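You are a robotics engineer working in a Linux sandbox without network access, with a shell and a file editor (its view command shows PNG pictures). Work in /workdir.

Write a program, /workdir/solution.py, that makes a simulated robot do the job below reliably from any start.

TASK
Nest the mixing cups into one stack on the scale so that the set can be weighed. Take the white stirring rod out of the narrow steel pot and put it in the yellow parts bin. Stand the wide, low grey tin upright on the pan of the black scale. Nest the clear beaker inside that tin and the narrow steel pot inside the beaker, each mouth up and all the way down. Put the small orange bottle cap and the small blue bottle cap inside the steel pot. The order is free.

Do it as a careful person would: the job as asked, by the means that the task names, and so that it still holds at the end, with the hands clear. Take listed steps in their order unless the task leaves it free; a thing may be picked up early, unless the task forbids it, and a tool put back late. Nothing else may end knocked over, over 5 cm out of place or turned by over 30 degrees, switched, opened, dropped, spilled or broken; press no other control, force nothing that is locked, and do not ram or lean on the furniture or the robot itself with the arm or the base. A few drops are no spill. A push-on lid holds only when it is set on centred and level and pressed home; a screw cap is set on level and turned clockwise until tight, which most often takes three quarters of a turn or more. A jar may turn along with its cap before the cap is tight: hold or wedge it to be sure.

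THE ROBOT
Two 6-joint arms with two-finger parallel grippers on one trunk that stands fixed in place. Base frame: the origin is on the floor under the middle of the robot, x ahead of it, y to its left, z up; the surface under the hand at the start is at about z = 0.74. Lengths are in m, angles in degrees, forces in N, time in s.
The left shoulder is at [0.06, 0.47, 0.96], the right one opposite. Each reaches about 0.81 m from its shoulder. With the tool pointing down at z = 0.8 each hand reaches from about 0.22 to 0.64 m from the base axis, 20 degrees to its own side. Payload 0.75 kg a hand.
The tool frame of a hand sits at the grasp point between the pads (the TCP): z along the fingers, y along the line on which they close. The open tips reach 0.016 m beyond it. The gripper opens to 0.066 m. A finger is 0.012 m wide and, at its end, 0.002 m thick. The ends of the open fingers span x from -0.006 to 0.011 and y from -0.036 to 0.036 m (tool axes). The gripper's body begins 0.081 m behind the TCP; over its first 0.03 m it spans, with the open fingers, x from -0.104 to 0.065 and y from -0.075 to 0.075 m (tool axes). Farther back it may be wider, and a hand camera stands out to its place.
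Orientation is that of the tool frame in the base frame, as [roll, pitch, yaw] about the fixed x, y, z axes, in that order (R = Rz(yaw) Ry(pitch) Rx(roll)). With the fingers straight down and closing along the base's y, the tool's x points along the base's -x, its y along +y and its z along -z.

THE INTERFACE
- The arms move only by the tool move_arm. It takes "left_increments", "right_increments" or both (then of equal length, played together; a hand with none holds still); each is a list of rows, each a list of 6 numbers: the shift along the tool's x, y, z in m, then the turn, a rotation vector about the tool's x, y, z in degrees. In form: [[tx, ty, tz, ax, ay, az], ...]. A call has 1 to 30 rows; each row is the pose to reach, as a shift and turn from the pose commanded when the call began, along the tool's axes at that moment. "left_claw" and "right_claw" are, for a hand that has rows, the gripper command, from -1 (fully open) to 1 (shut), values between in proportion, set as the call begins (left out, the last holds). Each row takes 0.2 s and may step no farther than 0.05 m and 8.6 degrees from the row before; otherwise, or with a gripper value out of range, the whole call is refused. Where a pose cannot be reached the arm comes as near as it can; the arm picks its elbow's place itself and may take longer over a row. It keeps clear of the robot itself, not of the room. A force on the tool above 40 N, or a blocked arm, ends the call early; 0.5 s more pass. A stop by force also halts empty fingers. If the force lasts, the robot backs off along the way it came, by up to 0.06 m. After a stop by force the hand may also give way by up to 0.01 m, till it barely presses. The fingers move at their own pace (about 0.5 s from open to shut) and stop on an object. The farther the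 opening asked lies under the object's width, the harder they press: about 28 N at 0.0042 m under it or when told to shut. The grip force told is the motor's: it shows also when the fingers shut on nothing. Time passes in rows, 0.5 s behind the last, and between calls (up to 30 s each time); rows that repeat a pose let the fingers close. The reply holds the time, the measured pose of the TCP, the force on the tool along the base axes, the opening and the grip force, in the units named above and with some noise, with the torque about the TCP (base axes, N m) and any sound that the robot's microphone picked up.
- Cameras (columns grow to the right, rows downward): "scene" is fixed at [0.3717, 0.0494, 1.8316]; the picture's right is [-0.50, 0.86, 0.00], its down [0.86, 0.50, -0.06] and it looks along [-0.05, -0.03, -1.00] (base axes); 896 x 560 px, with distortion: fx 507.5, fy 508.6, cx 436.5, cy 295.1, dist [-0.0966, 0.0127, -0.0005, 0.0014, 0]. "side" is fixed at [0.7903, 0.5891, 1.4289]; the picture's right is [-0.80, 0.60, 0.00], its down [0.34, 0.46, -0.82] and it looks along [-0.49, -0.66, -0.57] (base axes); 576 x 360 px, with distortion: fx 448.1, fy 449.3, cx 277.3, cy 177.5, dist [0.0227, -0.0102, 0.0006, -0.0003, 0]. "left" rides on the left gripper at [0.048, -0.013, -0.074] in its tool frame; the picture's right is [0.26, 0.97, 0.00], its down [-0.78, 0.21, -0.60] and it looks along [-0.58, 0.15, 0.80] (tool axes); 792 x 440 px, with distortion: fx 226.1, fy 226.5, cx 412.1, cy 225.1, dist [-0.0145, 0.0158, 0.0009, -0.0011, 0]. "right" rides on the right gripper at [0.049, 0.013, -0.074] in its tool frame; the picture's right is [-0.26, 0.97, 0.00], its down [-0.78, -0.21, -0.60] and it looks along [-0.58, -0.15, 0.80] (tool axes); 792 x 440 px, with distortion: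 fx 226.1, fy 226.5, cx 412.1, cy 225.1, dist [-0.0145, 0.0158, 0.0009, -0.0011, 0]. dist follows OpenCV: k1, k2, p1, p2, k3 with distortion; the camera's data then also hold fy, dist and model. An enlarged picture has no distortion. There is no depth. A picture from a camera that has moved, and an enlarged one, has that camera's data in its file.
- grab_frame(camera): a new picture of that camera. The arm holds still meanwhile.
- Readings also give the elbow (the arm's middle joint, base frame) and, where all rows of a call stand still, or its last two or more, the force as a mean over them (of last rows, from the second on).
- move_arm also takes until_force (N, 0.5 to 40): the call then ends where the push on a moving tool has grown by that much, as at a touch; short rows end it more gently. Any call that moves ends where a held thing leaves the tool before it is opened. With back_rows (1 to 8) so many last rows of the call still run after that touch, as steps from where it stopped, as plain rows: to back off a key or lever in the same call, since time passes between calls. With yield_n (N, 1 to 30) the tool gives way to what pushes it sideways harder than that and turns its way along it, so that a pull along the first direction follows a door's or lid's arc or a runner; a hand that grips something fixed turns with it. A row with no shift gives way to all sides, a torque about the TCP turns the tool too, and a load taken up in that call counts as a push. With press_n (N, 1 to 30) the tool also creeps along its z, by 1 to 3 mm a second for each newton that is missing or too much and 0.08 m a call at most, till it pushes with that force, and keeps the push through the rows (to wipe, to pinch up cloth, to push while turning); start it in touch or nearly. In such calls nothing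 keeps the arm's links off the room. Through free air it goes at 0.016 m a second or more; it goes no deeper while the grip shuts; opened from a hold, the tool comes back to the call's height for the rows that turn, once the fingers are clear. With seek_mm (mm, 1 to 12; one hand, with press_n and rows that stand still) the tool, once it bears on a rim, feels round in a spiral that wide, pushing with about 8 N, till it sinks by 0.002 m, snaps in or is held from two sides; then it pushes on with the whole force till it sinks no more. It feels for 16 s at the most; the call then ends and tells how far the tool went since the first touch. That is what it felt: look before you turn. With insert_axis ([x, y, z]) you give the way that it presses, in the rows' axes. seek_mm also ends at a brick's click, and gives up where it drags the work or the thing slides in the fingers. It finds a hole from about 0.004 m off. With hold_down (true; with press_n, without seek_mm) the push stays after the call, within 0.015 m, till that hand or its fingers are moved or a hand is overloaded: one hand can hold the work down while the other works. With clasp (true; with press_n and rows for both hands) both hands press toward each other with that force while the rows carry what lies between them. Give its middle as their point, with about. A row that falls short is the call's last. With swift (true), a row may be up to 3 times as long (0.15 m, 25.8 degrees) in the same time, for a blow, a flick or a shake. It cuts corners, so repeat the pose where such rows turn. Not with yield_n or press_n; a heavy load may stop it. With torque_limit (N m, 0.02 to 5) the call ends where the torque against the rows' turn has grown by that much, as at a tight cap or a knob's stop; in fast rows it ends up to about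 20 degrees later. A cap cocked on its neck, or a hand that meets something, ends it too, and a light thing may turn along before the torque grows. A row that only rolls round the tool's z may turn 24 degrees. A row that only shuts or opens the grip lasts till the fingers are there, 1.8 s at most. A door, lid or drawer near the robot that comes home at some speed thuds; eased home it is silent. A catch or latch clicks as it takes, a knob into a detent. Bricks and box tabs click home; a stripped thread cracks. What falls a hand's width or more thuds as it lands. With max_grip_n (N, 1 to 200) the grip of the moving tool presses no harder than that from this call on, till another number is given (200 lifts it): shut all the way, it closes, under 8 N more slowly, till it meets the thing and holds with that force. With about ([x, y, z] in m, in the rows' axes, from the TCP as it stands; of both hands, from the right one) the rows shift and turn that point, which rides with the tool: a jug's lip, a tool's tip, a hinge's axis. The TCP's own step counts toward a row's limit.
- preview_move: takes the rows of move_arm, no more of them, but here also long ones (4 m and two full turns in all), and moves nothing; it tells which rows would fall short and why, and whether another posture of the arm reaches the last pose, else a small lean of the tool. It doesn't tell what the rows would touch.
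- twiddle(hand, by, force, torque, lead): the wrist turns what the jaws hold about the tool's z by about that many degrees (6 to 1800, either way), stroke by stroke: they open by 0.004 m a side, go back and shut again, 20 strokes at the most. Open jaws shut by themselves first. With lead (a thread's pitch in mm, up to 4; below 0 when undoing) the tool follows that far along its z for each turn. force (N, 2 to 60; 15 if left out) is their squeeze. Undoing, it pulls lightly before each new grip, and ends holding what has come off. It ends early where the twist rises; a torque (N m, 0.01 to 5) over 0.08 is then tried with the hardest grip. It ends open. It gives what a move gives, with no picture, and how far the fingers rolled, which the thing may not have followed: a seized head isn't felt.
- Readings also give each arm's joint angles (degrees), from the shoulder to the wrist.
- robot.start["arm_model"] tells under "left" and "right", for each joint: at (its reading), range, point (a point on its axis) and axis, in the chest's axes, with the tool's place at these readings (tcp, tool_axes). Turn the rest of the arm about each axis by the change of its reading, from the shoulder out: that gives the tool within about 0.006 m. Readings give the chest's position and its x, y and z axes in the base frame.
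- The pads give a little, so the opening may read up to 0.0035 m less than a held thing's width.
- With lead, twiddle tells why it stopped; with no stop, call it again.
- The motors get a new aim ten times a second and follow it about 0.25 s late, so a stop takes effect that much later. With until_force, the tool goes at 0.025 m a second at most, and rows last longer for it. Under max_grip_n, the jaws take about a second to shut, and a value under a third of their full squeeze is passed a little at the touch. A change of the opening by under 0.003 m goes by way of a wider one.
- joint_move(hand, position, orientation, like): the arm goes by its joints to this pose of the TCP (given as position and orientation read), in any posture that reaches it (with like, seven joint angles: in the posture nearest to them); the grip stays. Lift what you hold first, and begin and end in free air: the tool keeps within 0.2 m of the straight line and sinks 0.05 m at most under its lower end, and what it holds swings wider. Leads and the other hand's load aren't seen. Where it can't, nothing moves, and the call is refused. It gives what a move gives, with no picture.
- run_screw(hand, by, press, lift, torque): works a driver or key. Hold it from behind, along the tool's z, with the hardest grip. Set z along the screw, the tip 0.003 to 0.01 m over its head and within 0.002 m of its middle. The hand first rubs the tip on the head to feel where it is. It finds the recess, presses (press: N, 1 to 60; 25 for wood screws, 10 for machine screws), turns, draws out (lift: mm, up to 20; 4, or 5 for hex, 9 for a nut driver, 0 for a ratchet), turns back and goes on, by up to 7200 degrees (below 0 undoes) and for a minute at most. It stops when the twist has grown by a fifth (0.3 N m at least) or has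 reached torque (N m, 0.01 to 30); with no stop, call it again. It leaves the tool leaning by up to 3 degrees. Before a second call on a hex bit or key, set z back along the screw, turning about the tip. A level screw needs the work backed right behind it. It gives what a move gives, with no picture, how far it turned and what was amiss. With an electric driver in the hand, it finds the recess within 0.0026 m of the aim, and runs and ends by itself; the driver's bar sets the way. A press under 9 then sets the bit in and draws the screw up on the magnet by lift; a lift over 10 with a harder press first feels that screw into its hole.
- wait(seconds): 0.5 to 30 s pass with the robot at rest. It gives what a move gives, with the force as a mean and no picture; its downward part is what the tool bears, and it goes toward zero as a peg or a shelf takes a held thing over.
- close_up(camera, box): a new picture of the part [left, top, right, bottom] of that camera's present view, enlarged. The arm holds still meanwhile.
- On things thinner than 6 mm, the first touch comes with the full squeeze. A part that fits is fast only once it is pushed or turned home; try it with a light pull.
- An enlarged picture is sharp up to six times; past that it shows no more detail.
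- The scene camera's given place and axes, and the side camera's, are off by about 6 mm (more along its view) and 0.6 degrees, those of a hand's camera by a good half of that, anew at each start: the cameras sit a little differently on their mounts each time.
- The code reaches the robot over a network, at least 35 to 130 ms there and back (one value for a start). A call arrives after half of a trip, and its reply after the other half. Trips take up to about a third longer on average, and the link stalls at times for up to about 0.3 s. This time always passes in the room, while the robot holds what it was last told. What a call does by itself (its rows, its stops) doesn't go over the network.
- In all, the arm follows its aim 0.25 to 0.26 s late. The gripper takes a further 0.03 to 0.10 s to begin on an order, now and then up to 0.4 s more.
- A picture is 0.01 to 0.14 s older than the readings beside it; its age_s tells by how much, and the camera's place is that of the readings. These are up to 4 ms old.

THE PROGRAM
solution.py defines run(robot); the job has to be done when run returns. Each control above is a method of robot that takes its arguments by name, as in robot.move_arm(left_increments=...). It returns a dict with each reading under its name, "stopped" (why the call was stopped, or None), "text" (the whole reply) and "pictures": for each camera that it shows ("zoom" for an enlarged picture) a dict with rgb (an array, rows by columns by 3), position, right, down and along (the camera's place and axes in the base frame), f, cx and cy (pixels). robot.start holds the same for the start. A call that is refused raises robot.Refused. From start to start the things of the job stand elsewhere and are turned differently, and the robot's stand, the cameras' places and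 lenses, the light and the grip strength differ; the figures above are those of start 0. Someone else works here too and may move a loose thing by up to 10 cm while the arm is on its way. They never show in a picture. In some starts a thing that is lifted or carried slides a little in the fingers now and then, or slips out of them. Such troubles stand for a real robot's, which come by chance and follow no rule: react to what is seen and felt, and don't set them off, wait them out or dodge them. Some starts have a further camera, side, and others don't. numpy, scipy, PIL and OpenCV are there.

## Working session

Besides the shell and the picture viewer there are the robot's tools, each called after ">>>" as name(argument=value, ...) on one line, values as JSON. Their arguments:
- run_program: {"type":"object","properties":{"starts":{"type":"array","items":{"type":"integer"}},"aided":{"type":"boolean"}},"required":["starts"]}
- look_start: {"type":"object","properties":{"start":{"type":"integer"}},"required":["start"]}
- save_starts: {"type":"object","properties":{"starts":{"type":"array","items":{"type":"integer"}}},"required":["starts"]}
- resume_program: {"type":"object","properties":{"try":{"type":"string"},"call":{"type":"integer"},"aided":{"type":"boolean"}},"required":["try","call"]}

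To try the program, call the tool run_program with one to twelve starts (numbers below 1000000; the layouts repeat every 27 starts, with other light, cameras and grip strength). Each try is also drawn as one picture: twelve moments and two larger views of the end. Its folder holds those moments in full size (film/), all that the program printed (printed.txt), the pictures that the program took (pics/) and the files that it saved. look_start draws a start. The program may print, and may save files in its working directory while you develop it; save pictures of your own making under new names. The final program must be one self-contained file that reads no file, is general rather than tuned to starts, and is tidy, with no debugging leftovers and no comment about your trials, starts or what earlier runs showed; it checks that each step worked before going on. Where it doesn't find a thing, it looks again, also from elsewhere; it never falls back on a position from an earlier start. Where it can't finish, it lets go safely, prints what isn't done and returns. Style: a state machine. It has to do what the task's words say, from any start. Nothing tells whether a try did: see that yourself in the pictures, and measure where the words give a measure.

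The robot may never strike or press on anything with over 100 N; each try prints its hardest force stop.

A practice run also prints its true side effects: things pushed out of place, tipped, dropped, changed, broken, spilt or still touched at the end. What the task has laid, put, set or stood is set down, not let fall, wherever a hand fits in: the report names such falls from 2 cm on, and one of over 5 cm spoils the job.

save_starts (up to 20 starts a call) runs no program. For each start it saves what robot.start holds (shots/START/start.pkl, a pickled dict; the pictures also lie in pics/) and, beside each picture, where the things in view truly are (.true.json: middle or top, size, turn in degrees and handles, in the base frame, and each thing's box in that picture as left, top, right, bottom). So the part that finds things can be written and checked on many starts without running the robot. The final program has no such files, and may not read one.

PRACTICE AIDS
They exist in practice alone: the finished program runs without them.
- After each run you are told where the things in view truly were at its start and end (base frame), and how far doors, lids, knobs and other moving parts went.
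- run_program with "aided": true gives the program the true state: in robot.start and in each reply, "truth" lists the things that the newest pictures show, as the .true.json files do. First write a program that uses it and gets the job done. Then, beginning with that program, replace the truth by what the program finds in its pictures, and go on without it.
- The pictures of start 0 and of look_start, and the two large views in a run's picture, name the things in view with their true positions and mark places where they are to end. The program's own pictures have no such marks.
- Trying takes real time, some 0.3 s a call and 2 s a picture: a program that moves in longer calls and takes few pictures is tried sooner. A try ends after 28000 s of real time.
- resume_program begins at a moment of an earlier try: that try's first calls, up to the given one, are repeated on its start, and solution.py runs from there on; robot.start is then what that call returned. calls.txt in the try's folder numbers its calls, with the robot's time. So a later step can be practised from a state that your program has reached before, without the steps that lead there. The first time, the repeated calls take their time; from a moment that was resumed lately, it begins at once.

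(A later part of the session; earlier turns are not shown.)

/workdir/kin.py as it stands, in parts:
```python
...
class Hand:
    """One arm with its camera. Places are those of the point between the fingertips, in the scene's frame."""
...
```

```bash
cd /workdir; cat kin.py; cat things.py
```

```text
from vis import *
class Chain:
    """Kinematics of one arm, from the robot's own description of it."""

    def __init__(self, model, chest):
        used = [i for i, (low, high) in enumerate(model["range"]) if high > low]
        self.used = used
        self.rest = np.radians(model["at"])[used]
        self.limits = np.radians(model["range"])[used]
        self.points = np.array(model["point"])[used] + chest
        self.axes = unit(np.array(model["axis"])[used])
        self.tcp = np.array(model["tcp"]) + chest
        u, _, v = np.linalg.svd(np.array(model["tool_axes"]).T)
        self.tool = u @ v
        self.shoulder = self.points[1]

    def forward(self, joints):
        """The TCP's place and axes, the Jacobian there and the joints' places."""
        rotation, shift, points, axes = np.eye(3), np.zeros(3), [], []
        for point, axis, spin in zip(self.points, self.axes, turn(self.axes * (joints - self.rest)[:, None])):
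            points.append(rotation @ point + shift)
            axes.append(rotation @ axis)
            shift = shift + rotation @ (point - spin @ point)
            rotation = rotation @ spin
        place = rotation @ self.tcp + shift
        return place, rotation @ self.tool, np.c_[np.cross(axes, place - np.array(points)), axes].T, np.array(points)

    def outward(self, joints):
        """The level direction in which the arm reaches."""
        return turn(self.axes[0] * (joints[0] - self.rest[0])) @ unit(np.cross(self.axes[1], UP))

    def inverse(self, place, axes, joints):
        """Joint angles for a pose, from a guess nearby, and what is left of the way.

        A straight wrist leaves the forearm's roll open; it is then kept small.
        """
        unroll = np.diag([0, 0, 0, 3e-5, 0, 0])
        for _ in range(60):
            at, turned, jacobian, _ = self.forward(joints)
            miss = np.r_[place - at, 0.2 * rotvec_of(axes @ turned.T)]
            jacobian[3:] *= 0.2
            step = np.linalg.solve(jacobian.T @ jacobian + unroll + 3e-5 * np.eye(6), jacobian.T @ miss - unroll @ joints)
            if np.abs(step).max() < 2e-5:
                break
            joints = np.clip(joints + step * min(1, 0.4 / np.abs(step).max()), *self.limits.T)
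        return joints, float(np.linalg.norm(miss))


TIP = np.array([0.0025, 0.0, 0.016])
FULL_OPENING = 0.066


def pointing(heading, tilt, roll=0.0):
    """Tool axes: fingers down, swung out by `tilt` degrees toward `heading`, then rolled about themselves."""
    return (about_up(heading) @ turn([0, -math.radians(tilt), 0]) @ np.diag([-1.0, 1, -1])
            @ about_up(math.radians(roll)))


class Blocked(Exception):
    """A move was stopped or fell short."""


class Hand:
    """One arm with its camera. Places are those of the point between the fingertips, in the scene's frame."""

    def __init__(self, link, name):
        self.link, self.name = link, name
        start = link.reading
        self.chain = Chain(start["arm_model"][name], np.array(start["chest position"]))
        self.mount = self.read_axes.T @ View(start["pictures"][name]).axes
        self.eye_to_tip = np.array([-0.0455, 0.0125 if name == "left" else -0.0125, 0.092])
        self.bias, self.skew = np.zeros(3), np.eye(3)
        self.drift, self.way = np.zeros(6), np.zeros(6)
        self.aim = self.joints() + self.softness(self.joints())[0]
        self.goal = self.tip, self.read_axes

    def value(self, key):
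        return self.link.reading[f"{self.name}_{key}"]

    @property
    def read_axes(self):
        return Rotation.from_euler("xyz", self.value("orientation"), degrees=True).as_matrix()

    @property
    def axes(self):
        return self.read_axes @ self.skew

    @property
    def tip(self):
        return np.array(self.value("position")) + self.read_axes @ TIP + self.bias

    @property
    def opening(self):
        return self.value("width")

    def joints(self):
        """The joints' angles, made finer with the reading of the tool's pose."""
        joints = np.radians(self.value("joint angles"))[self.chain.used]
        return self.chain.inverse(np.array(self.value("position")), self.read_axes, joints)[0]

    def heading(self, place):
        away = np.asarray(place) - self.bias - self.chain.shoulder
        return math.atan2(away[1], away[0])

    def posture(self, place, tilt, roll=0.0):
        """Tool axes that lie in the arm's own plane."""
        return pointing(self.heading(place), tilt, roll)

    def solve(self, place, axes, guess):
        return self.chain.inverse(place - self.bias - axes @ TIP, axes, guess)

    def path(self, place, joints, stops, pace):
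        """Joint angles row by row along straight lines through the stops; the tool turns along with the arm."""
        axes, rows = self.goal[1], []
        axes = about_up(self.heading(place) - self.heading(self.goal[0])) @ axes
        for end, end_axes in stops:
            first, last = about_up(-self.heading(place)) @ axes, about_up(-self.heading(end)) @ end_axes
            spin = rotvec_of(last @ first.T)
            total = np.degrees(np.linalg.norm(spin) + abs(self.heading(end) - self.heading(place)))
            count = max(1, math.ceil(max(np.linalg.norm(end - place) / pace, total / 6)))
            for part in np.arange(1, count + 1) / count:
                at = place + part * (end - place)
                joints, miss = self.solve(at, about_up(self.heading(at)) @ turn(part * spin) @ first, joints)
                if miss > 0.006:
                    raise Blocked(f"the {self.name} arm does not reach {np.round(at, 3)}")
                rows.append(joints)
            place, axes = end, end_axes
        return rows

    def softness(self, joints):
        """How far each joint sags under the arm's weight, and how far its friction holds it back."""
        at, _, _, points = self.chain.forward(joints)
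        elbow, wrist, tcp = (np.array([points[2], points[4], at]) - self.chain.shoulder) @ self.chain.outward(joints)
        load = 0.4 * elbow + 0.8 * wrist + 0.6 * tcp
        return (np.radians([0, -2.0 * load, 0, 0, -2.5 * (tcp - wrist), 0]),
                np.radians([0.12, 0.33 + load, 0.4, 0, 0.2, 0]))

    def follow(self, stops, pace=0.03, touching=False, **options):
        """Move through the stops, leading each joint by its sag and its friction. Tells why it stopped, if it did."""
        before, aims, aim = self.joints(), [], self.aim
        start = self.goal[0] if touching else self.tip
        last = self.solve(*self.goal, before)[0] if touching else before
        for joints in self.path(start, last, stops, pace):
            sag, play = self.softness(joints)
            going = np.abs(joints - last) > math.radians(0.04)
            self.way = np.where(going, np.sign(joints - last), self.way)
            aim = np.where(going | (play == 0), joints + sag + self.drift + self.way * play, aim)
            last = np.where(going, joints, last)
            aims.append(aim)
        self.goal = stops[-1]
        stopped = None
        while aims and not stopped:
            stopped = self.send(aims, options)
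        now = self.joints()
        if stopped or np.linalg.norm(self.tip - self.goal[0]) > 0.035:
            self.goal, self.aim, self.way, self.drift = (self.tip, self.read_axes), now, np.zeros(6), np.zeros(6)
            return stopped or "fell short"
        if not touching:
            sag, play = self.softness(now)
            lead = self.aim - now - sag
            went = (now - before) * self.way > math.radians(0.12)
            self.drift = np.where(went, lead - self.way * play, np.clip(self.drift, lead - play, lead + play)) * (play > 0)
        return None

    def send(self, aims, options):
        """Play as many aims as one call takes, and remove them from the list."""
        place, axes, _, _ = self.chain.forward(self.aim)
        rows, last = [], np.zeros(6)
        while aims and len(rows) < 26:
            self.aim = aims.pop(0)
            at, turned, _, _ = self.chain.forward(self.aim)
            row = np.r_[axes.T @ (at - place), np.degrees(rotvec_of(axes.T @ turned))]
            count = math.ceil(max(np.linalg.norm((row - last)[:3]) / 0.048, np.linalg.norm((row - last)[3:]) / 8.3, 0.1))
            rows += [(last + (row - last) * (k + 1) / count).tolist() for k in range(count)]
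            last = row
        rows += rows[-1:] * min(2, 30 - len(rows))
        return self.link.call("move_arm", **{f"{self.name}_increments": rows}, **options)["stopped"]

    def move(self, place, axes=None, pace=0.03, within=None, rounds=4):
        """Go to a pose; with `within`, correct until the reading is that near."""
        place, axes = np.array(place, float), self.goal[1] if axes is None else axes
        for _ in range(rounds):
            stopped = self.follow([(place, axes)], pace)
            if stopped:
                raise Blocked(f"the {self.name} arm stopped: {stopped}")
            if within is None or np.linalg.norm(self.tip - place) < within:
                break

    def sink(self, depth):
        """Go straight down, gently and yielding to what is in the way. Tells how far the hand stayed behind."""
        stopped = self.follow([(self.goal[0] - depth * UP, self.goal[1])], 0.005, touching=True)
        if stopped:
            raise Blocked(f"the {self.name} arm stopped: {stopped}")
        return self.tip[2] - self.goal[0][2]

    def grip(self, opening, **options):
        claw = float(np.clip(1 - 2 * opening / FULL_OPENING, -1, 1))
        self.link.call("move_arm", **{f"{self.name}_increments": [[0.0] * 6] * 2, f"{self.name}_claw": claw}, **options)

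    def aim_camera(self, view):
        view.axes = self.axes @ self.mount
        view.place = self.tip - self.axes @ self.eye_to_tip
        return view

    def look(self, points=None, masked=True):
        """A picture from the hand's camera, enlarged to some points of space if they are given."""
        lens = self.aim_camera(self.link.lens[self.name])
        view = self.aim_camera(self.link.picture(self.name, None if points is None else lens.project(points)))
        for hull in finger_hulls(self.opening) if masked else ():
            view.hide(self.tip + hull @ self.axes.T)
        return view

    def anchor(self, view, found, centre):
        """Correct the hand's place and lean so that an upright thing is seen upright at its known centre."""
        level = swing(found.axis, UP)
        shift = centre - self.tip - level @ (found.centre - self.tip)
        self.skew = self.read_axes.T @ level @ self.axes
        self.bias = self.bias + shift
        self.goal = self.goal[0] + shift, self.goal[1]
        self.aim_camera(view)


class Link:
    """The robot, with its latest reading."""

    def __init__(self, robot):
        self.robot, self.reading = robot, robot.start
        self.lens = {name: View(picture) for name, picture in robot.start["pictures"].items()}

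    def call(self, name, **arguments):
        reply = getattr(self.robot, name)(**arguments)
        if "left_position" in reply:
            self.reading = reply
        return reply

    def picture(self, camera, pixels=None):
        """A new picture, enlarged to the box around some pixels if they are given."""
        if pixels is None:
            return View(self.call("grab_frame", camera=camera)["pictures"][camera])
        size = np.array([self.lens[camera].width, self.lens[camera].height])
        low, high = np.clip(pixels.min(0), 0, size - 60), np.clip(pixels.max(0), 60, size)
        box = [int(v) for v in (*low, *np.maximum(high, low + 60))]
        return View(self.call("close_up", camera=camera, box=box)["pictures"]["zoom"])
from vis import *
BENCH = 0.74
AREA = np.array([[0.19, -0.52], [0.68, 0.44]])
WARMTH = (0.5, 0.2, -0.7)


def scale_wire():
    """The scale's top and its display, from the middle of its pan."""
    parts = []
    for quarter, (x, y) in enumerate([(0.074, 0.067), (-0.11, 0.067), (-0.11, -0.067), (0.074, -0.067)]):
        parts.append(arc(0.018, 0, quarter * np.pi / 2, (quarter + 1) * np.pi / 2, 4) + [x, y, 0, 0, 0, 0, 0])
    parts += [segment((-0.11, y, 0), (0.074, y, 0), 22) for y in (-0.085, 0.085)]
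    parts += [segment((x, -0.067, 0), (x, 0.067, 0), 16) for x in (-0.128, 0.092)]
    parts += [segment((x, -0.03, 0), (x, 0.03, 0), 8) for x in (-0.118, -0.092)]
    parts += [segment((-0.118, y, 0), (-0.092, y, 0), 4) for y in (-0.03, 0.03)]
    return Wire(parts, 0.085)


SHAPES = {
    "scale": scale_wire(),
    "bin": Block(np.vstack([box_corners((-0.116, 0.116), (-0.075, 0.075), [0]),
                            box_corners((-0.112, 0.112), (-0.069, 0.069), [-0.125])]), 0.1, WARMTH),
    "tin": Cylinder([(0.0445, -0.001), (0.0425, 0)], (0.044, 0.041), 0.06, 0.7),
    "beaker": Cylinder([(0.0355, -0.001), (0.0337, -0.001)], (0.035, 0.035), 0.095, 0.2),
    "pot": Cylinder([(0.0315, 0), (0.0285, 0)], (0.031, 0.031), 0.08, 0.7),
    "orange cap": Cylinder([(0.018, -0.0005)], (0.018, 0.018), 0.016, 1.0, WARMTH),
    "blue cap": Cylinder([(0.018, -0.0005)], (0.018, 0.018), 0.016, 1.0, WARMTH),
}
HEIGHTS = {"scale": 0.018, "bin": 0.125, **{name: shape.height for name, shape in SHAPES.items() if isinstance(shape, Cylinder)}}


def level_grid(low, high, step, z):
    x, y = np.meshgrid(np.arange(low[0], high[0], step), np.arange(low[1], high[1], step), indexing="ij")
    return np.stack([x, y, np.full_like(x, z)], -1)


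def bench_white(view):
    """The colour of the bare bench in this picture."""
    pixels = view.project(level_grid((0.3, -0.4), (0.65, 0.4), 0.005, BENCH))
    colours = view.sample(view.rgb, pixels)[view.shows(pixels)].astype(float)
    colours = colours[np.ptp(colours, axis=1) < 0.25 * colours.max(1)]
    return np.median(colours[colours.sum(1) > np.percentile(colours.sum(1), 40)], 0)


def colour_mask(view, name, white):
    """Where the picture has the colour of the bin or of a cap."""
    red, green, blue = cv2.split(cv2.GaussianBlur(np.float32(view.rgb / white), (0, 0), 0.8))
    warmth = (red - blue) / (red + green + blue + 0.15)
    hue = (green - blue) / np.where(np.abs(red - blue) > 1e-3, red - blue, 1e-3)
    if name == "blue cap":
        return warmth < -0.07
    return (warmth > 0.1) & (hue > 0.35) & ((hue > 0.655) if name == "bin" else (hue < 0.67))


def blobs(view, mask, z):
    """The patches of a mask that lie over the work area, largest first: their places on a level and their areas."""
    count, labels, stats, middles = cv2.connectedComponentsWithStats(np.uint8(mask & (view.hidden == 0)))
    found = []
    for index in 1 + np.argsort(-stats[1:, cv2.CC_STAT_AREA])[:40]:
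        place = view.on_level(middles[index], z)
        if (AREA[0] < place[:2]).all() and (place[:2] < AREA[1]).all():
            found.append((place, stats[index, cv2.CC_STAT_AREA] * view.pixel_size(place) ** 2))
    return found


def candidates(view, shape, z, attitudes, count, low=AREA[0], high=AREA[1]):
    """The likeliest poses of a shape whose origin lies on a level, by a coarse sweep over part of the bench."""
    step = shape.size / 12
    shrink = 2 ** int(np.clip(round(math.log2(step / view.pixel_size(np.r_[(low + high) / 2, z]))), 0, 3))
    tile = level_grid((-0.08, -0.08), (0.08, 0.08), step, 0).reshape(-1, 3)
    places, scores, turned = [], [], []
    for middle in level_grid(low + 0.08, high + 0.07, 0.16, z).reshape(-1, 3):
        for axes in attitudes:
            score = sweep(view, shape, Pose(middle, axes), np.c_[tile, 0 * tile], shrink)
            best = best_apart(tile, score, 3, 0.4 * shape.size)
            places += list(middle + tile[best])
            scores += list(score[best])
            turned += [axes] * len(best)
    facing = np.array([axes[:, 0] + axes[:, 2] for axes in turned]) * 0.4 * shape.size
    return [Pose(places[i], turned[i]) for i in best_apart(np.c_[places, facing], np.array(scores), count, 0.5 * shape.size)]


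def best_of(poses):
    return max(poses, key=lambda pose: pose.score, default=None)


def find_scale(view):
    shape = SHAPES["scale"]
    turns = [about_up(angle) for angle in np.radians(np.arange(-40, 41, 8))]
    return best_of(locate(view, shape, pose, [0.008, 0.008, 0.008], yaw=6)
                   for pose in candidates(view, shape, BENCH + HEIGHTS["scale"], turns, 3))


def find_bin(view, white):
    shape, top = SHAPES["bin"], BENCH + HEIGHTS["bin"]
    turns = [about_up(angle) for angle in np.radians(np.arange(0, 180, 8))]
    return best_of(locate(view, shape, pose, [0.01, 0.01, 0.004], yaw=6)
                   for place, area in blobs(view, colour_mask(view, "bin", white), top - 0.05)[:1] if area > 0.008
                   for pose in candidates(view, shape, top, turns, 2, place[:2] - 0.08, place[:2] + 0.07))
```

```bash
cd /workdir; cat ex.py; cat e_all.py; cat t10.py; cat t12.py; cat solution.py | tail -80
```

```text
from kin import *
from dv import draw,text,grid,save
import pickle
np.set_printoptions(suppress=True,precision=1,linewidth=200)
POT=Cylinder([(.031,0),(.0285,0)],(.031,.031),.08,.7); TIN=Cylinder([(.0445,-.001),(.0425,0)],(.044,.041),.06,.7); BEAKER=Cylinder([(.0355,-.001),(.0337,-.001)],(.035,.035),.095,.2)
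_c=Link.call
def _call(self,name,**a):
    r=_c(self,name,**a)
    if name=='move_arm':
        t=r['text']
        if r['stopped'] or 'short' in t or 'sound' in t or 'clear' in t: print('  !!',r['stopped'],'|',' '.join(x for x in t.split('\n') if not x.startswith(('left_','right_','chest','t:')))[:400])
    return r
Link.call=_call
def T(L,cam='scene'):
    r=L.call('grab_frame',camera=cam); o={}
    for t in r['truth']:
        n=t['name']
        if n in o: n+='2'
        o[n]=t
    return o
def cen(t): return np.array(t.get('centre',t.get('top')))
def cube(c,r): return c+np.array([[x,y,z] for x in(-r,r) for y in(-r,r) for z in(-r,r)])
def calib(h):
    v=h.look(h.tip+np.array([[.015,.045,.005],[.015,-.045,.005],[-.03,.045,-.03],[-.03,-.045,-.03]])@h.axes.T,masked=False)
    f=locate(v,finger_wire(h.opening),Pose(h.tip,h.axes),[.012]*3); h.eye_to_tip=h.axes.T@(f.centre-v.place); print('calib',h.name,h.eye_to_tip*1000,'%.2f %.2f'%(f.support,f.seen))
N=[0]
def keep(v,items,tag):
    N[0]+=1; save('d%02d_%s.png'%(N[0],tag),text(draw(v,items),tag))
    pickle.dump(dict(view={k:x for k,x in v.__dict__.items() if k!='_cache'},items=[(p.centre,p.axes) for s,p in items],tag=tag),open('d%02d_%s.pkl'%(N[0],tag),'wb'))
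def region(shape,c,m=.02):
    a=np.linspace(0,6.28,12); r=shape.radius+m; ring=np.c_[r*np.cos(a),r*np.sin(a),0*a]
    return np.vstack([c+ring,c+ring-shape.height*UP])
def see(h,shape,c,shift=.025,lean=6,tag='see'):
    v=h.look(region(shape,c,min(shift,.02))); f=locate(v,shape,Pose(c),[shift,shift,shift*.7],lean); keep(v,[(shape,f)],tag)
    print(tag,'off',(f.centre-c)*1000,'axis',np.degrees(f.axis[:2]),'sup %.2f seen %.2f'%(f.support,f.seen))
    h.anchor(v,f,c); return f
def mv(h,p,R=None,**k):
    h.move(p,R,**k); print('   mv',h.name,np.round(p*1000),'err',(h.tip-p)*1000,'F',h.value('ft_force'),'q',h.value('joint angles')[3:6])
def held(h,shape,c,Q,tag,shift=.008,lean=10):
    "c,Q in tool frame"
    pr=Pose(h.tip+h.axes@c,h.axes@Q); v=h.look(region(shape,pr.centre)); f=locate(v,shape,pr,[shift]*3,lean); keep(v,[(shape,f)],tag)
    c2=h.axes.T@(f.centre-h.tip); Q2=h.axes.T@f.axes
    print(tag,'in tool',c2*1000,'moved',(c2-c)*1000,'rot',np.degrees(rotvec_of(swing(Q[:,2],Q2[:,2]))),'sup %.2f seen %.2f'%(f.support,f.seen),'w',h.opening,h.value('gripper_force'))
    return c2,Q2
def S(t): return t and (t['centre'],t.get('tilt'),t.get('foot_top_z'))
def top_of(t,name):
    c=cen(t[name]); c[2]=t[name]['foot_top_z'][1]
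    if name=='lab beaker': a=math.radians(t[name]['yaw']); c[:2]+=.002*np.array([math.cos(a),math.sin(a)])
    return c
def tilt_for(h,p,reach=.58):
    for t in range(14,70,2):
        w=p-pointing(h.heading(p),t)@TIP-pointing(h.heading(p),t)[:,2]*.2
        if np.linalg.norm(w-h.chain.shoulder)<reach: return t
def park(h):
    p=np.array([.28,.38 if h.name=='left' else -.36,1.06]); up=np.r_[h.tip[:2],max(h.tip[2],.93)]
    h.follow([(up,h.posture(up,tilt_for(h,up,.57) if h.tip[2]<.93 and 0 else math.degrees(math.acos(-h.goal[1][2,2])))),(p,h.posture(p,0))],.04)
def pick(L,h,name,shape,tilt,depth,side):
    h.grip(.034)
    for k in range(3):
        t=T(L); c=top_of(t,name); g=c.copy()
        for i in range(5): g=c+side*h.posture(g,tilt)[:,1]*(shape.radius-.001)
        back=pointing(h.heading(g),0)[:,0]
        p=g+back*.02+UP*.07; h.follow([(np.r_[p[:2],max(p[2],h.tip[2]-.05)],h.posture(p,tilt)),(p,h.posture(p,tilt))],.04)
        see(h,shape,c,tag='far')
        p=g+UP*.015; mv(h,p,h.posture(p,tilt),within=.002)
        f=see(h,shape,c,.008,3,tag='near')
        if np.linalg.norm(cen(T(L,h.name)[name])[:2]-cen(t[name])[:2])<.003: break
        print('MOVED'); park(h)
    p=g-UP*depth; mv(h,p,h.posture(p,tilt),within=.0015,pace=.01)
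    C,Q=h.axes.T@(c-h.tip),h.axes.T
    h.grip(0); h.move(h.tip+UP*.03,pace=.01)
    return held(h,shape,C,Q,'lifted')
def carry(h,C,c,tilt):
    g=c.copy()
    for i in range(5): g=c-h.posture(g,tilt)@h.skew@C
    p=np.r_[h.tip[:2],g[2]+.005]
    print('carry',h.follow([(p,h.posture(p,tilt)),(g,h.posture(g,tilt))],.025)); mv(h,g,within=.002)
import sys; sys.path.insert(0,'/workdir')
from ex import *
def run(robot):
    L=Link(robot); l,r=Hand(L,'left'),Hand(L,'right')
    for h in(l,r): park(h); calib(h)
    h=l; t=T(L); pot=top_of(t,'stirrer pot'); rod=cen(t['stirring rod'])
    ax=np.array([0,-.5,.866]); g=rod+ax*.064
    R=pointing(-math.pi/2,45); h.grip(.04)
    p=pot+[-.05,.06,.1]; h.move(p,h.posture(p,10),pace=.04); see(h,POT,pot,tag='rodfar')
    mv(h,g+R[:,2]*-.03,R); h.look(); mv(h,g+R[:,2]*.006,R,within=.002); h.grip(0); print('rod w',h.opening); h.look()
    mv(h,h.tip+ax*.03); mv(h,h.tip+ax*.06+UP*.05); print('rod w',h.opening,S(T(L,'left').get('stirring rod')))
    b=cen(t['repair kit bin']); a=math.radians(t['repair kit bin']['yaw']); u=np.array([-math.sin(a),math.cos(a),0]); u*=np.sign(u@[-1,1,0])
    p=np.r_[(b-u*.07)[:2],.95]; R=pointing(math.atan2(-u[1],-u[0]),0)
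    try:
        mv(h,p,R); h.look(); mv(h,np.r_[p[:2],.785]); print(S(T(L,'left').get('stirring rod'))); print('lag',h.sink(.008)*1000,S(T(L,'left').get('stirring rod')))
    except Blocked as e: print(e)
    h.look(); h.grip(.015); mv(h,h.tip+UP*.12); park(h); print(S(T(L).get('stirring rod')))
    t=T(L); pan=cen(t['bench scale pan'])+[-.018,0,0]
    for name,shape,dest,clear in(('scrap tin',TIN,.758,.025),('lab beaker',BEAKER,.761,.07),('stirrer pot',POT,.765,.1)):
        c=np.r_[pan[:2],dest+shape.height+clear]; src=top_of(T(L),name)
        tilt,h=min(((max(tilt_for(x,c-.015*UP) or 99,tilt_for(x,src) or 99),x) for x in(l,r)),key=lambda e:e[0]); print(name,h.name,'tilt',tilt)
        for k in range(3):
            C,Q=pick(L,h,name,shape,tilt,.015 if shape is not POT else .011,1 if h is r else -1)
            carry(h,C,c-(pointing(h.heading(c),0)[:,0]*-.03 if shape is POT else 0),tilt)
            if h.opening>.0005: break
            park(h)
        C,Q=held(h,shape,C,Q,'over')
        tt=T(L,h.name)
        if shape is POT:
            c0=top_of(tt,'lab beaker'); see(h,BEAKER,c0,.012,4,'dest')
            for k in range(2):
                foot=h.tip+h.axes@(C-Q[:,2]*.08); print('lean',np.degrees((h.axes@Q)[:2,2]))
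                mv(h,h.tip+c0+.008*UP-foot,within=.001); C,Q=held(h,shape,C,Q,'above',.004,4); f=see(h,BEAKER,c0,.005,3,'dest'); tt=T(L,h.name)
                print('EST top',(h.tip+h.axes@C-c0)*1000,'foot',(h.tip+h.axes@(C-Q[:,2]*.08)-c0)*1000,'TRUE mid',(cen(tt[name])-top_of(tt,'lab beaker'))*1000,S(tt[name]))
            for k in range(6):
                print('lag',h.sink(.016)*1000,S(T(L,h.name).get(name)),S(T(L,h.name).get('lab beaker')))
                if h.tip[2]-h.goal[0][2]>.007: break
        else:
            c0=pan if name=='scrap tin' else cen(tt['scrap tin'])
            g=h.tip+np.r_[(c0-top_of(tt,name))[:2],0]; g[2]+=dest+.008-tt[name]['foot_top_z'][0]; mv(h,np.r_[g[:2],h.tip[2]-.003]); mv(h,g,pace=.01)
            print('lag',h.sink(.014)*1000,S(T(L,h.name).get(name)))
        h.look(); h.grip(.008); h.look(); mv(h,h.tip+UP*.04); park(h); print(S(T(L).get(name)))
    h=r
    for name in('lid','lid2'):
        tt=T(L); cs=sorted([cen(tt[n]) for n in('lid','lid2') if n in tt and cen(tt[n])[2]<.755],key=lambda c:c[1]); c=cs[0]; pot=top_of(tt,'stirrer pot')
        tilt=tilt_for(h,pot+.03*UP); h.grip(.056)
        CAP=Cylinder([(.018,0)],(.018,.018),.016,1.); top=c+.008*UP
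        p=c+UP*.06; h.move(p,h.posture(p,tilt),pace=.04); see(h,CAP,top,.015,4,'cap'); mv(h,c+UP*.02); see(h,CAP,top,.006,2,'cap')
        mv(h,c-UP*.001,within=.002); h.grip(0); print('cap w',h.opening); p=pot+UP*.035
        h.follow([(np.r_[h.tip[:2],p[2]],h.goal[1]),(p,h.posture(p,tilt))]); see(h,BEAKER,top_of(tt,'lab beaker'),.012,4,'capdest'); mv(h,p,within=.0015)
        mv(h,pot+UP*.004,pace=.01); print('lag',h.sink(.012)*1000,[S(v) for k,v in T(L,'right').items() if k.startswith('lid')])
        h.look(); h.grip(.041); mv(h,h.tip+UP*.05); h.look(); park(h)
from vis import *
from dv import grid,text,save
import pickle,json
def things(s):
    th={}
    for c in ['scene','left','right','side']:
        for t in json.load(open(f'shots/{s}/pics/000_{c}.true.json'))['things']:
            n=t['name']
            if n=='lid': n='lid%.3f'%t['centre'][1]
            th.setdefault(n,t)
    lids=sorted([k for k in th if k.startswith('lid')],key=lambda k:th[k]['centre'][1])
    if len(lids)==2: th['blue'],th['orange']=th[lids[0]],th[lids[1]]
    return th
def start(s): return pickle.load(open(f'shots/{s}/start.pkl','rb'))
def top(v,c,z,hx,hy,res,yaw=0):
    X,Y=np.meshgrid(np.arange(hx,-hx,-res),np.arange(hy,-hy,-res),indexing='ij'); cs,sn=math.cos(yaw),math.sin(yaw)
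    return v.sample(v.rgb,v.project(np.stack([c[0]+cs*X-sn*Y,c[1]+sn*X+cs*Y,X*0+z],-1)))
if __name__=='__main__':
    ims=[]
    for s in (0,3,7,12,20,33):
        v=View(start(s)['pictures']['scene']); th=things(s)
        ims.append(text(top(v,th['bench scale']['centre'],.758,.14,.11,.001).copy(),str(s)))
    for s in (0,3,8,12,20,15):
        v=View(start(s)['pictures']['scene']); th=things(s); b=th['repair kit bin']
        ims.append(text(top(v,b['centre'],.865,.14,.11,.001,math.radians(b['yaw']+90)).copy(),str(s)))
    grid(ims,6)
from t10 import *
from things import *
from kin import *
from dv import draw
import time,sys
np.set_printoptions(suppress=True,precision=0,linewidth=200)
def masked(st):
    v=View(st['pictures']['scene'])
    for hn in('left','right'):
        ch=Chain(st['arm_model'][hn],np.array(st['chest position'])); at,A,_,P=ch.forward(np.radians(st[hn+'_joint angles'])[ch.used])
        cube=box_corners(*[(-.04,.04)]*3)
        for a,b in((P[1],P[2]),(P[2],P[4]),(P[4],at-.08*A[:,2])): v.hide(np.vstack([a+cube,b+cube]))
        v.hide(at+box_corners((-.03,.07),(-.075,.075),(-.12,-.04))@A.T); v.hide(at+box_corners((-.11,0),(-.03,.03),(-.15,-.08))@A.T)
    return v
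def truth_top(th,n):
    k={'scale':'bench scale pan','bin':'repair kit bin','tin':'scrap tin','beaker':'lab beaker','pot':'stirrer pot','blue cap':'blue','orange cap':'orange'}[n]
    t=th[k]; return np.r_[(t.get('centre') or t['top'])[:2],BENCH+HEIGHTS[n]]
if __name__=='__main__':
  for s in range(int(sys.argv[1]),int(sys.argv[2])):
    st=start(s); v=masked(st); th=things(s); w=bench_white(v); t0=time.time(); o='%2d'%s
    f=find_scale(v); off=f.centre-truth_top(th,'scale'); o+=' scale %s %3.0f %.2f/%.2f'%(off[:2]*1000,np.degrees(rotvec_of(f.axes)[2]),f.support,f.seen)
    f=find_bin(v,w); o+=' | bin %s %3.0f %.2f/%.2f'%((f.centre-truth_top(th,'bin')-off)[:2]*1000,(np.degrees(rotvec_of(f.axes)[2])-th['repair kit bin']['yaw'])%180-90,f.support,f.seen) if f else ' | nobin'
    for n in('tin','beaker','pot'):
        c=candidates(v,SHAPES[n],BENCH+HEIGHTS[n],[np.eye(3)],6); c=sorted([locate(v,SHAPES[n],p,[.005,.005,.01]) for p in c],key=lambda p:-p.score)
        ok=[i for i,p in enumerate(c) if np.linalg.norm((p.centre-truth_top(th,n)-off)[:2])<.012]
        o+=' | %s r%s %s vs %.2f'%(n,ok[:1],'%.2f/%.2f'%(c[ok[0]].score,c[ok[0]].seen) if ok else '-',[p for i,p in enumerate(c) if i not in ok][0].score)
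    print(o,'%.0fs'%(time.time()-t0),flush=True)
import sys; sys.path.insert(0,'/workdir')
from kin import *
from things import *
import pickle
def run(robot):
    L=Link(robot); out=[]
    for n,s in(('left',1),('right',-1)):
        h=Hand(L,n); p=np.array([.27,s*.39,1.08]); h.move(p,h.posture(p,0),pace=.04)
    r=robot.grab_frame(camera='scene'); v=View(r['pictures']['scene']); out.append(('full',None,r['pictures']['scene'],r['truth']))
    done=[]
    for n in('pot','tin','beaker'):
        for p in candidates(v,SHAPES[n],BENCH+HEIGHTS[n],[np.eye(3)],4):
            if any(np.linalg.norm((p.centre-d)[:2])<.02 for d in done): continue
            done.append(p.centre); px=v.project(p.centre+box_corners((-.06,.06),(-.06,.06),(-.08,.03))); lo=np.clip(px.min(0),0,[836,500]); hi=np.clip(px.max(0),60,[896,560])
            r=robot.close_up(camera='scene',box=[int(x) for x in(*lo,*np.maximum(hi,lo+60))]); out.append((n,p.centre,r['pictures']['zoom'],None))
    pickle.dump(out,open('out.pkl','wb'))
```

```bash
cd /workdir; cat dv.py mont.py; python - <<'E'
import re
s=open('solution.py').read()
s=s.replace("""    for n,s in(('left',1),('right',-1)):
        h=Hand(L,n); p=""","""    for h,s in((Hand(L,'left'),1),(Hand(L,'right'),-1)):
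        p=""")
open('solution.py','w').write(s)
E
sed -i 's/start = link.reading/start = link.robot.start/' kin.py; ls runs; ls start0/pics; cat shots/0/pics/000_scene.true.json | head -c 3000
```

```text
from vis import *
from lib import pose, rpy, save, pickle
def draw(v,items,crop=None,size=None,gamma=.7):
    im=(255*(v.rgb/255.)**gamma).astype(np.uint8)
    cs,_=cv2.findContours(v.hidden,cv2.RETR_LIST,cv2.CHAIN_APPROX_NONE); cv2.drawContours(im,cs,-1,(0,120,255),1)
    o=np.zeros(2); k=1
    if crop is not None:
        P=np.vstack([outline(v,s,p)[1] for s,p in items]); c=(P.max(0)+P.min(0))/2; h=max(8,(P.max(0)-P.min(0)).max()/2*crop)
        k=size/(2*h); o=c-h
        im=cv2.warpAffine(im,np.array([[k,0,-o[0]*k],[0,k,-o[1]*k]]),(size,size),flags=cv2.INTER_CUBIC)
    for (s,p),col in zip(items,[(255,0,0),(0,255,0),(255,255,0),(255,0,255),(0,255,255)]*4):
        _,u,_,_=outline(v,s,p)
        for q in u[v.shows(u)]: cv2.circle(im,tuple(((q-o)*k*16).round().astype(int)),14,col,-1,cv2.LINE_AA,4)
    return im
def text(im,t,y=14): cv2.putText(im,t,(3,y),0,.45,(0,0,0),3); cv2.putText(im,t,(3,y),0,.45,(255,255,0),1); return im
def grid(ims,cols,f='v/m.png'):
    h=max(i.shape[0] for i in ims); w=max(i.shape[1] for i in ims); M=np.zeros((-(-len(ims)//cols)*h,cols*w,3),np.uint8)
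    for k,i in enumerate(ims): M[k//cols*h:k//cols*h+i.shape[0],k%cols*w:k%cols*w+i.shape[1]]=i
    save(f,M)
import sys,cv2,numpy as np
out=sys.argv[1]; cols=int(sys.argv[2]); sc=float(sys.argv[3]); fs=sys.argv[4:]
ims=[cv2.imread(f) for f in fs]
ims=[cv2.resize(i,None,fx=sc,fy=sc,interpolation=cv2.INTER_AREA if sc<1 else cv2.INTER_CUBIC) for i in ims]
h=max(i.shape[0] for i in ims); w=max(i.shape[1] for i in ims)
rows=(len(ims)+cols-1)//cols
M=np.zeros((rows*h,cols*w,3),np.uint8)
for k,(i,f) in enumerate(zip(ims,fs)):
    cv2.putText(i,f[-32:],(4,14),0,0.45,(0,255,255),1)
    M[k//cols*h:k//cols*h+i.shape[0],k%cols*w:k%cols*w+i.shape[1]]=i
cv2.imwrite(out,M)
003_start0
004_start0
005_start1
006_start2
007_start1
008_start1
009_start1
009_start2
009_start3
010_start1
010_start16
011_start0
011_start16
011_start5
012_start11
012_start13
012_start16
012_start20
012_start25
012_start31
012_start38
012_start9
000_left.json
000_left.png
000_right.json
000_right.png
000_scene.json
000_scene.png
000_side.json
000_side.png
{"time_s": 0.0, "things": [{"name": "stirring rod", "centre": [0.319, 0.101, 0.816], "size": [0.012, 0.005, 0.16], "yaw": -90.0, "tilt": 30, "foot_top_z": [0.744, 0.888], "box": [467, 305, 493, 324]}, {"name": "repair kit bin", "centre": [0.458, 0.24, 0.802], "size": [0.15, 0.235, 0.125], "yaw": -1.0, "tilt": 0, "foot_top_z": [0.74, 0.865], "handles": [[0.455, 0.125, 0.805]], "box": [432, 346, 578, 479]}, {"name": "scrap tin", "centre": [0.326, -0.236, 0.77], "size": [0.09, 0.088, 0.06], "yaw": -1.0, "tilt": 0, "foot_top_z": [0.74, 0.8], "box": [309, 211, 355, 256]}, {"name": "bench scale pan", "top": [0.487, -0.07, 0.758], "size": [0.146, 0.14], "yaw": -90.0}, {"name": "lab beaker", "centre": [0.52, -0.26, 0.787], "size": [0.075, 0.071, 0.095], "yaw": -4.0,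 "tilt": 0, "foot_top_z": [0.74, 0.835], "box": [249, 290, 297, 327]}, {"name": "stirrer pot", "centre": [0.319, 0.12, 0.78], "size": [0.064, 0.062, 0.08], "yaw": -90.0, "tilt": 0, "foot_top_z": [0.74, 0.82], "box": [467, 301, 500, 334]}, {"name": "lid", "centre": [0.299, 0.0, 0.748], "size": [0.036, 0.036, 0.016], "yaw": -90.0, "tilt": 0, "foot_top_z": [0.74, 0.756], "box": [429, 272, 446, 289]}, {"name": "lid", "centre": [0.299, -0.13, 0.748], "size": [0.036, 0.036, 0.016], "yaw": -90.0, "tilt": 0, "foot_top_z": [0.74, 0.756], "box": [376, 242, 393, 259]}, {"name": "bench scale tare button", "centre": [0.383, -0.125, 0.759], "handles": [[0.383, -0.125, 0.761]], "moves": "slides", "axis": [0.0, 0.0, -1.0], "now": -0.0, "shut_open": [0.0, 0.002], "box": [362, 281, 370, 289]}, {"name": "bench scale", "centre": [0.469, -0.07, 0.749], "size": [0.17, 0.22, 0.018], "yaw": -90.0, "tilt": 0, "foot_top_z": [0.74, 0.758], "box": [311, 272, 425, 396]}]}
```

View /workdir/start0/pics/000_scene.png

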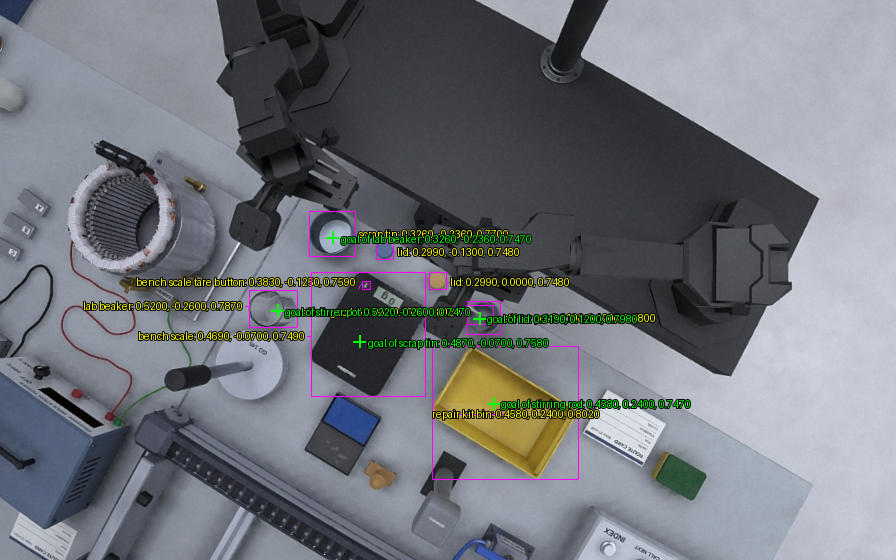

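View /workdir/start0/pics/000_side.png

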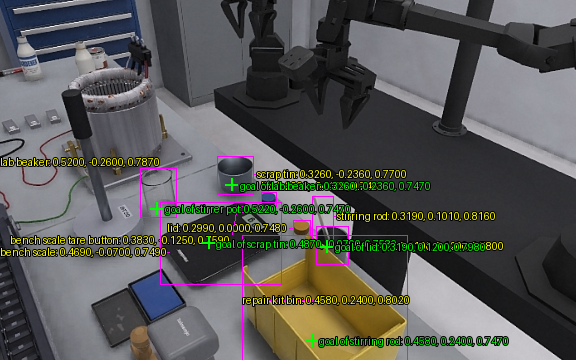

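>>> run_program(starts=[9,11,13,20,25,31], aided=true)

```text
start 9: the program ran to its end; ended at 10 s after 9 calls; force stops 0; side effects: none; picture: runs/013_start9/film.png
truly, at the start (base frame, m): stirring rod middle [0.35, 0.151, 0.816], turned -90.0 degrees; repair kit bin middle [0.495, 0.214, 0.802], turned -4.0 degrees; scrap tin middle [0.378, -0.313, 0.77], turned 127.0 degrees; bench scale pan top [0.518, -0.02, 0.758], turned -90.0 degrees; lab beaker middle [0.422, -0.184, 0.787], turned 50.0 degrees; stirrer pot middle [0.35, 0.17, 0.78], turned -90.0 degrees; lid middle [0.33, 0.05, 0.748], turned -90.0 degrees; lid middle [0.33, -0.08, 0.748], turned -90.0 degrees; bench scale tare button middle [0.414, -0.075, 0.759], slid to -0.0 (shut 0.0, open 0.002); bench scale middle [0.5, -0.02, 0.749], turned -90.0 degrees; bore gauge middle [0.68, -0.2, 0.91], turned -90.0 degrees
truly, at the end (base frame, m): stirring rod middle [0.35, 0.151, 0.816], turned -90.0 degrees; repair kit bin middle [0.495, 0.214, 0.802], turned -4.0 degrees; scrap tin middle [0.378, -0.313, 0.77], turned 127.0 degrees; bench scale pan top [0.518, -0.02, 0.758], turned -90.0 degrees; lab beaker middle [0.422, -0.184, 0.787], turned 50.0 degrees; stirrer pot middle [0.35, 0.17, 0.78], turned -90.0 degrees; lid middle [0.33, 0.05, 0.748], turned -90.0 degrees; lid middle [0.33, -0.08, 0.748], turned -90.0 degrees; stator middle [0.5, -0.55, 0.907], turned 95.0 degrees; pad of route cards middle [0.37, 0.5, 0.745], turned -90.0 degrees; sponge middle [0.4, 0.65, 0.756]
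truly, parts that move: bench scale tare button slides from 0 (shut) to 2 (open) mm: -0 at the start, -0 to -0 on the way, -0 at the end

start 11: the program ran to its end; ended at 9 s after 9 calls; force stops 0; side effects: none; picture: runs/013_start11/film.png
truly, at the start (base frame, m): stirring rod middle [0.317, 0.051, 0.816], turned -90.0 degrees; repair kit bin middle [0.475, 0.186, 0.802], turned 10.0 degrees; scrap tin middle [0.349, -0.333, 0.77], turned 84.0 degrees; bench scale pan top [0.485, -0.12, 0.758], turned -90.0 degrees; lab beaker middle [0.475, -0.408, 0.787], turned 4.0 degrees; stirrer pot middle [0.317, 0.07, 0.78], turned -90.0 degrees; lid middle [0.297, -0.05, 0.748], turned -90.0 degrees; lid middle [0.297, -0.18, 0.748], turned -90.0 degrees; stator middle [0.5, -0.6, 0.907], turned 95.0 degrees; bench scale tare button middle [0.381, -0.175, 0.759], slid to -0.0 (shut 0.0, open 0.002); bench scale middle [0.467, -0.12, 0.749], turned -90.0 degrees; bore gauge middle [0.647, -0.3, 0.91], turned -90.0 degrees; barcode scanner middle [0.657, 0.17, 0.836], turned 90.0 degrees
truly, at the end (base frame, m): stirring rod middle [0.317, 0.051, 0.816], turned -90.0 degrees; repair kit bin middle [0.475, 0.186, 0.802], turned 10.0 degrees; scrap tin middle [0.349, -0.333, 0.77], turned 84.0 degrees; bench scale pan top [0.485, -0.12, 0.758], turned -90.0 degrees; lab beaker middle [0.475, -0.408, 0.787], turned 4.0 degrees; stirrer pot middle [0.317, 0.07, 0.78], turned -90.0 degrees; lid middle [0.297, -0.05, 0.748], turned -90.0 degrees; lid middle [0.297, -0.18, 0.748], turned -90.0 degrees; pad of route cards middle [0.37, 0.45, 0.745], turned -90.0 degrees; stator middle [0.5, -0.6, 0.907], turned 95.0 degrees; bench scale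 tare button middle [0.381, -0.175, 0.759], slid to -0.0 (shut 0.0, open 0.002); sponge middle [0.4, 0.6, 0.756]; index button middle [0.595, 0.515, 0.818], slid to -0.0 (shut 0.0, open 0.004)
truly, parts that move: bench scale tare button slides from 0 (shut) to 2 (open) mm: -0 at the start, -0 to -0 on the way, -0 at the end; index button slides from 0 (shut) to 4 (open) mm: -0 at the start, -0 to -0 on the way, -0 at the end

start 13: the program ran to its end; ended at 11 s after 9 calls; force stops 0; side effects: none; picture: runs/013_start13/film.png
truly, at the start (base frame, m): stirring rod middle [0.35, 0.128, 0.816], turned -90.0 degrees; repair kit bin middle [0.54, 0.207, 0.802], turned 0.0 degrees; scrap tin middle [0.326, -0.337, 0.77], turned 57.0 degrees; bench scale pan top [0.518, -0.043, 0.758], turned -90.0 degrees; lab beaker middle [0.535, -0.245, 0.787], turned -154.0 degrees; stirrer pot middle [0.35, 0.147, 0.78], turned -90.0 degrees; lid middle [0.33, 0.027, 0.748], turned -90.0 degrees; lid middle [0.33, -0.103, 0.748], turned -90.0 degrees; bench scale tare button middle [0.414, -0.098, 0.759], slid to -0.0 (shut 0.0, open 0.002); bench scale middle [0.5, -0.043, 0.749], turned -90.0 degrees; barcode scanner middle [0.69, 0.247, 0.836], turned 90.0 degrees; bore gauge middle [0.68, -0.223, 0.91], turned -90.0 degrees
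truly, at the end (base frame, m): stirring rod middle [0.35, 0.128, 0.816], turned -90.0 degrees; repair kit bin middle [0.54, 0.207, 0.802], turned 0.0 degrees; scrap tin middle [0.326, -0.337, 0.77], turned 57.0 degrees; bench scale pan top [0.518, -0.043, 0.758], turned -90.0 degrees; lab beaker middle [0.535, -0.245, 0.787], turned -154.0 degrees; stirrer pot middle [0.35, 0.147, 0.78], turned -90.0 degrees; lid middle [0.33, 0.027, 0.748], turned -90.0 degrees; lid middle [0.33, -0.103, 0.748], turned -90.0 degrees; stator middle [0.5, -0.55, 0.907], turned 95.0 degrees; pad of route cards middle [0.37, 0.5, 0.745], turned -90.0 degrees; sponge middle [0.4, 0.65, 0.756]
truly, parts that move: bench scale tare button slides from 0 (shut) to 2 (open) mm: -0 at the start, -0 to -0 on the way, -0 at the end

start 20: the program ran to its end; ended at 12 s after 10 calls; force stops 0; side effects: none; picture: runs/013_start20/film.png
truly, at the start (base frame, m): stirring rod middle [0.3, 0.176, 0.816], turned -90.0 degrees; repair kit bin middle [0.458, 0.269, 0.802], turned -170.0 degrees; scrap tin middle [0.272, -0.248, 0.77], turned 96.0 degrees; bench scale pan top [0.468, 0.005, 0.758], turned -90.0 degrees; lab beaker middle [0.439, -0.265, 0.787], turned 140.0 degrees; stirrer pot middle [0.3, 0.195, 0.78], turned -90.0 degrees; lid middle [0.28, 0.075, 0.748], turned -90.0 degrees; lid middle [0.28, -0.055, 0.748], turned -90.0 degrees; bench scale tare button middle [0.364, -0.05, 0.759], slid to -0.0 (shut 0.0, open 0.002); bench scale middle [0.45, 0.005, 0.749], turned -90.0 degrees; bore gauge middle [0.63, -0.175, 0.91], turned -90.0 degrees; barcode scanner middle [0.64, 0.295, 0.836], turned 90.0 degrees; ink pad middle [0.66, 0.065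, 0.748], turned -90.0 degrees; barcode scanner trigger middle [0.674, 0.295, 0.865], turned to -0.0 degrees (shut 0.0, open 12.0)
truly, at the end (base frame, m): stirring rod middle [0.3, 0.176, 0.816], turned -90.0 degrees; repair kit bin middle [0.458, 0.269, 0.802], turned -170.0 degrees; scrap tin middle [0.272, -0.248, 0.77], turned 96.0 degrees; bench scale pan top [0.468, 0.005, 0.758], turned -90.0 degrees; lab beaker middle [0.439, -0.265, 0.787], turned 140.0 degrees; stirrer pot middle [0.3, 0.195, 0.78], turned -90.0 degrees; lid middle [0.28, 0.075, 0.748], turned -90.0 degrees; lid middle [0.28, -0.055, 0.748], turned -90.0 degrees; stator middle [0.45, -0.55, 0.907], turned 95.0 degrees; pad of route cards middle [0.32, 0.5, 0.745], turned -90.0 degrees; index button middle [0.545, 0.565, 0.818], slid to -0.0 (shut 0.0, open 0.004); sponge middle [0.35, 0.65, 0.756]; barcode scanner middle [0.64, 0.295, 0.836], turned 90.0 degrees
truly, parts that move: bench scale tare button slides from 0 (shut) to 2 (open) mm: -0 at the start, -0 to -0 on the way, -0 at the end; barcode scanner trigger turns from 0 (shut) to 12 (open) degrees: -0 at the start, -0 to -0 on the way, -0 at the end; index button slides from 0 (shut) to 4 (open) mm: -0 at the start, -0 to -0 on the way, -0 at the end

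start 25: the program ran to its end; ended at 12 s after 10 calls; force stops 0; side effects: none; picture: runs/013_start25/film.png
truly, at the start (base frame, m): stirring rod middle [0.305, 0.101, 0.816], turned -90.0 degrees; repair kit bin middle [0.435, 0.201, 0.802], turned 0.0 degrees; scrap tin middle [0.312, -0.336, 0.77], turned 64.0 degrees; bench scale pan top [0.473, -0.07, 0.758], turned -90.0 degrees; lab beaker middle [0.44, -0.266, 0.787], turned 36.0 degrees; stirrer pot middle [0.305, 0.12, 0.78], turned -90.0 degrees; lid middle [0.285, 0.0, 0.748], turned -90.0 degrees; lid middle [0.285, -0.13, 0.748], turned -90.0 degrees; bench scale tare button middle [0.369, -0.125, 0.759], slid to -0.0 (shut 0.0, open 0.002); bench scale middle [0.455, -0.07, 0.749], turned -90.0 degrees; bore gauge middle [0.635, -0.25, 0.91], turned -90.0 degrees; stator middle [0.5, -0.55, 0.907], turned 95.0 degrees; barcode scanner middle [0.645, 0.22, 0.836], turned 90.0 degrees
truly, at the end (base frame, m): stirring rod middle [0.305, 0.101, 0.816], turned -90.0 degrees; repair kit bin middle [0.435, 0.201, 0.802], turned 0.0 degrees; scrap tin middle [0.312, -0.336, 0.77], turned 64.0 degrees; bench scale pan top [0.473, -0.07, 0.758], turned -90.0 degrees; lab beaker middle [0.44, -0.266, 0.787], turned 36.0 degrees; stirrer pot middle [0.305, 0.12, 0.78], turned -90.0 degrees; lid middle [0.285, 0.0, 0.748], turned -90.0 degrees; lid middle [0.285, -0.13, 0.748], turned -90.0 degrees; stator middle [0.5, -0.55, 0.907], turned 95.0 degrees; pad of route cards middle [0.37, 0.5, 0.745], turned -90.0 degrees; bench scale tare button middle [0.369, -0.125, 0.759], slid to -0.0 (shut 0.0, open 0.002); sponge middle [0.4, 0.65, 0.756]
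truly, parts that move: bench scale tare button slides from 0 (shut) to 2 (open) mm: -0 at the start, -0 to -0 on the way, -0 at the end

start 31: the program ran to its end; ended at 12 s after 10 calls; force stops 0; side effects: none; picture: runs/013_start31/film.png
truly, at the start (base frame, m): stirring rod middle [0.35, 0.18, 0.816], turned -90.0 degrees; repair kit bin middle [0.491, 0.242, 0.802], turned -175.0 degrees; scrap tin middle [0.317, -0.196, 0.77], turned 83.0 degrees; bench scale pan top [0.518, 0.009, 0.758], turned -90.0 degrees; lab beaker middle [0.424, -0.259, 0.787], turned 11.0 degrees; stirrer pot middle [0.35, 0.199, 0.78], turned -90.0 degrees; lid middle [0.33, 0.079, 0.748], turned -90.0 degrees; lid middle [0.33, -0.051, 0.748], turned -90.0 degrees; bench scale tare button middle [0.414, -0.046, 0.759], slid to -0.0 (shut 0.0, open 0.002); bench scale middle [0.5, 0.009, 0.749], turned -90.0 degrees; stator middle [0.5, -0.5, 0.907], turned 95.0 degrees; barcode scanner middle [0.69, 0.299, 0.836], turned 90.0 degrees
truly, at the end (base frame, m): stirring rod middle [0.35, 0.18, 0.816], turned -90.0 degrees; repair kit bin middle [0.491, 0.242, 0.802], turned -175.0 degrees; scrap tin middle [0.317, -0.196, 0.77], turned 83.0 degrees; bench scale pan top [0.518, 0.009, 0.758], turned -90.0 degrees; lab beaker middle [0.424, -0.259, 0.787], turned 11.0 degrees; stirrer pot middle [0.35, 0.199, 0.78], turned -90.0 degrees; lid middle [0.33, 0.079, 0.748], turned -90.0 degrees; lid middle [0.33, -0.051, 0.748], turned -90.0 degrees; stator middle [0.5, -0.5, 0.907], turned 95.0 degrees; pad of route cards middle [0.37, 0.55, 0.745], turned -90.0 degrees
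truly, parts that move: bench scale tare button slides from 0 (shut) to 2 (open) mm: -0 at the start, -0 to -0 on the way, -0 at the end
```

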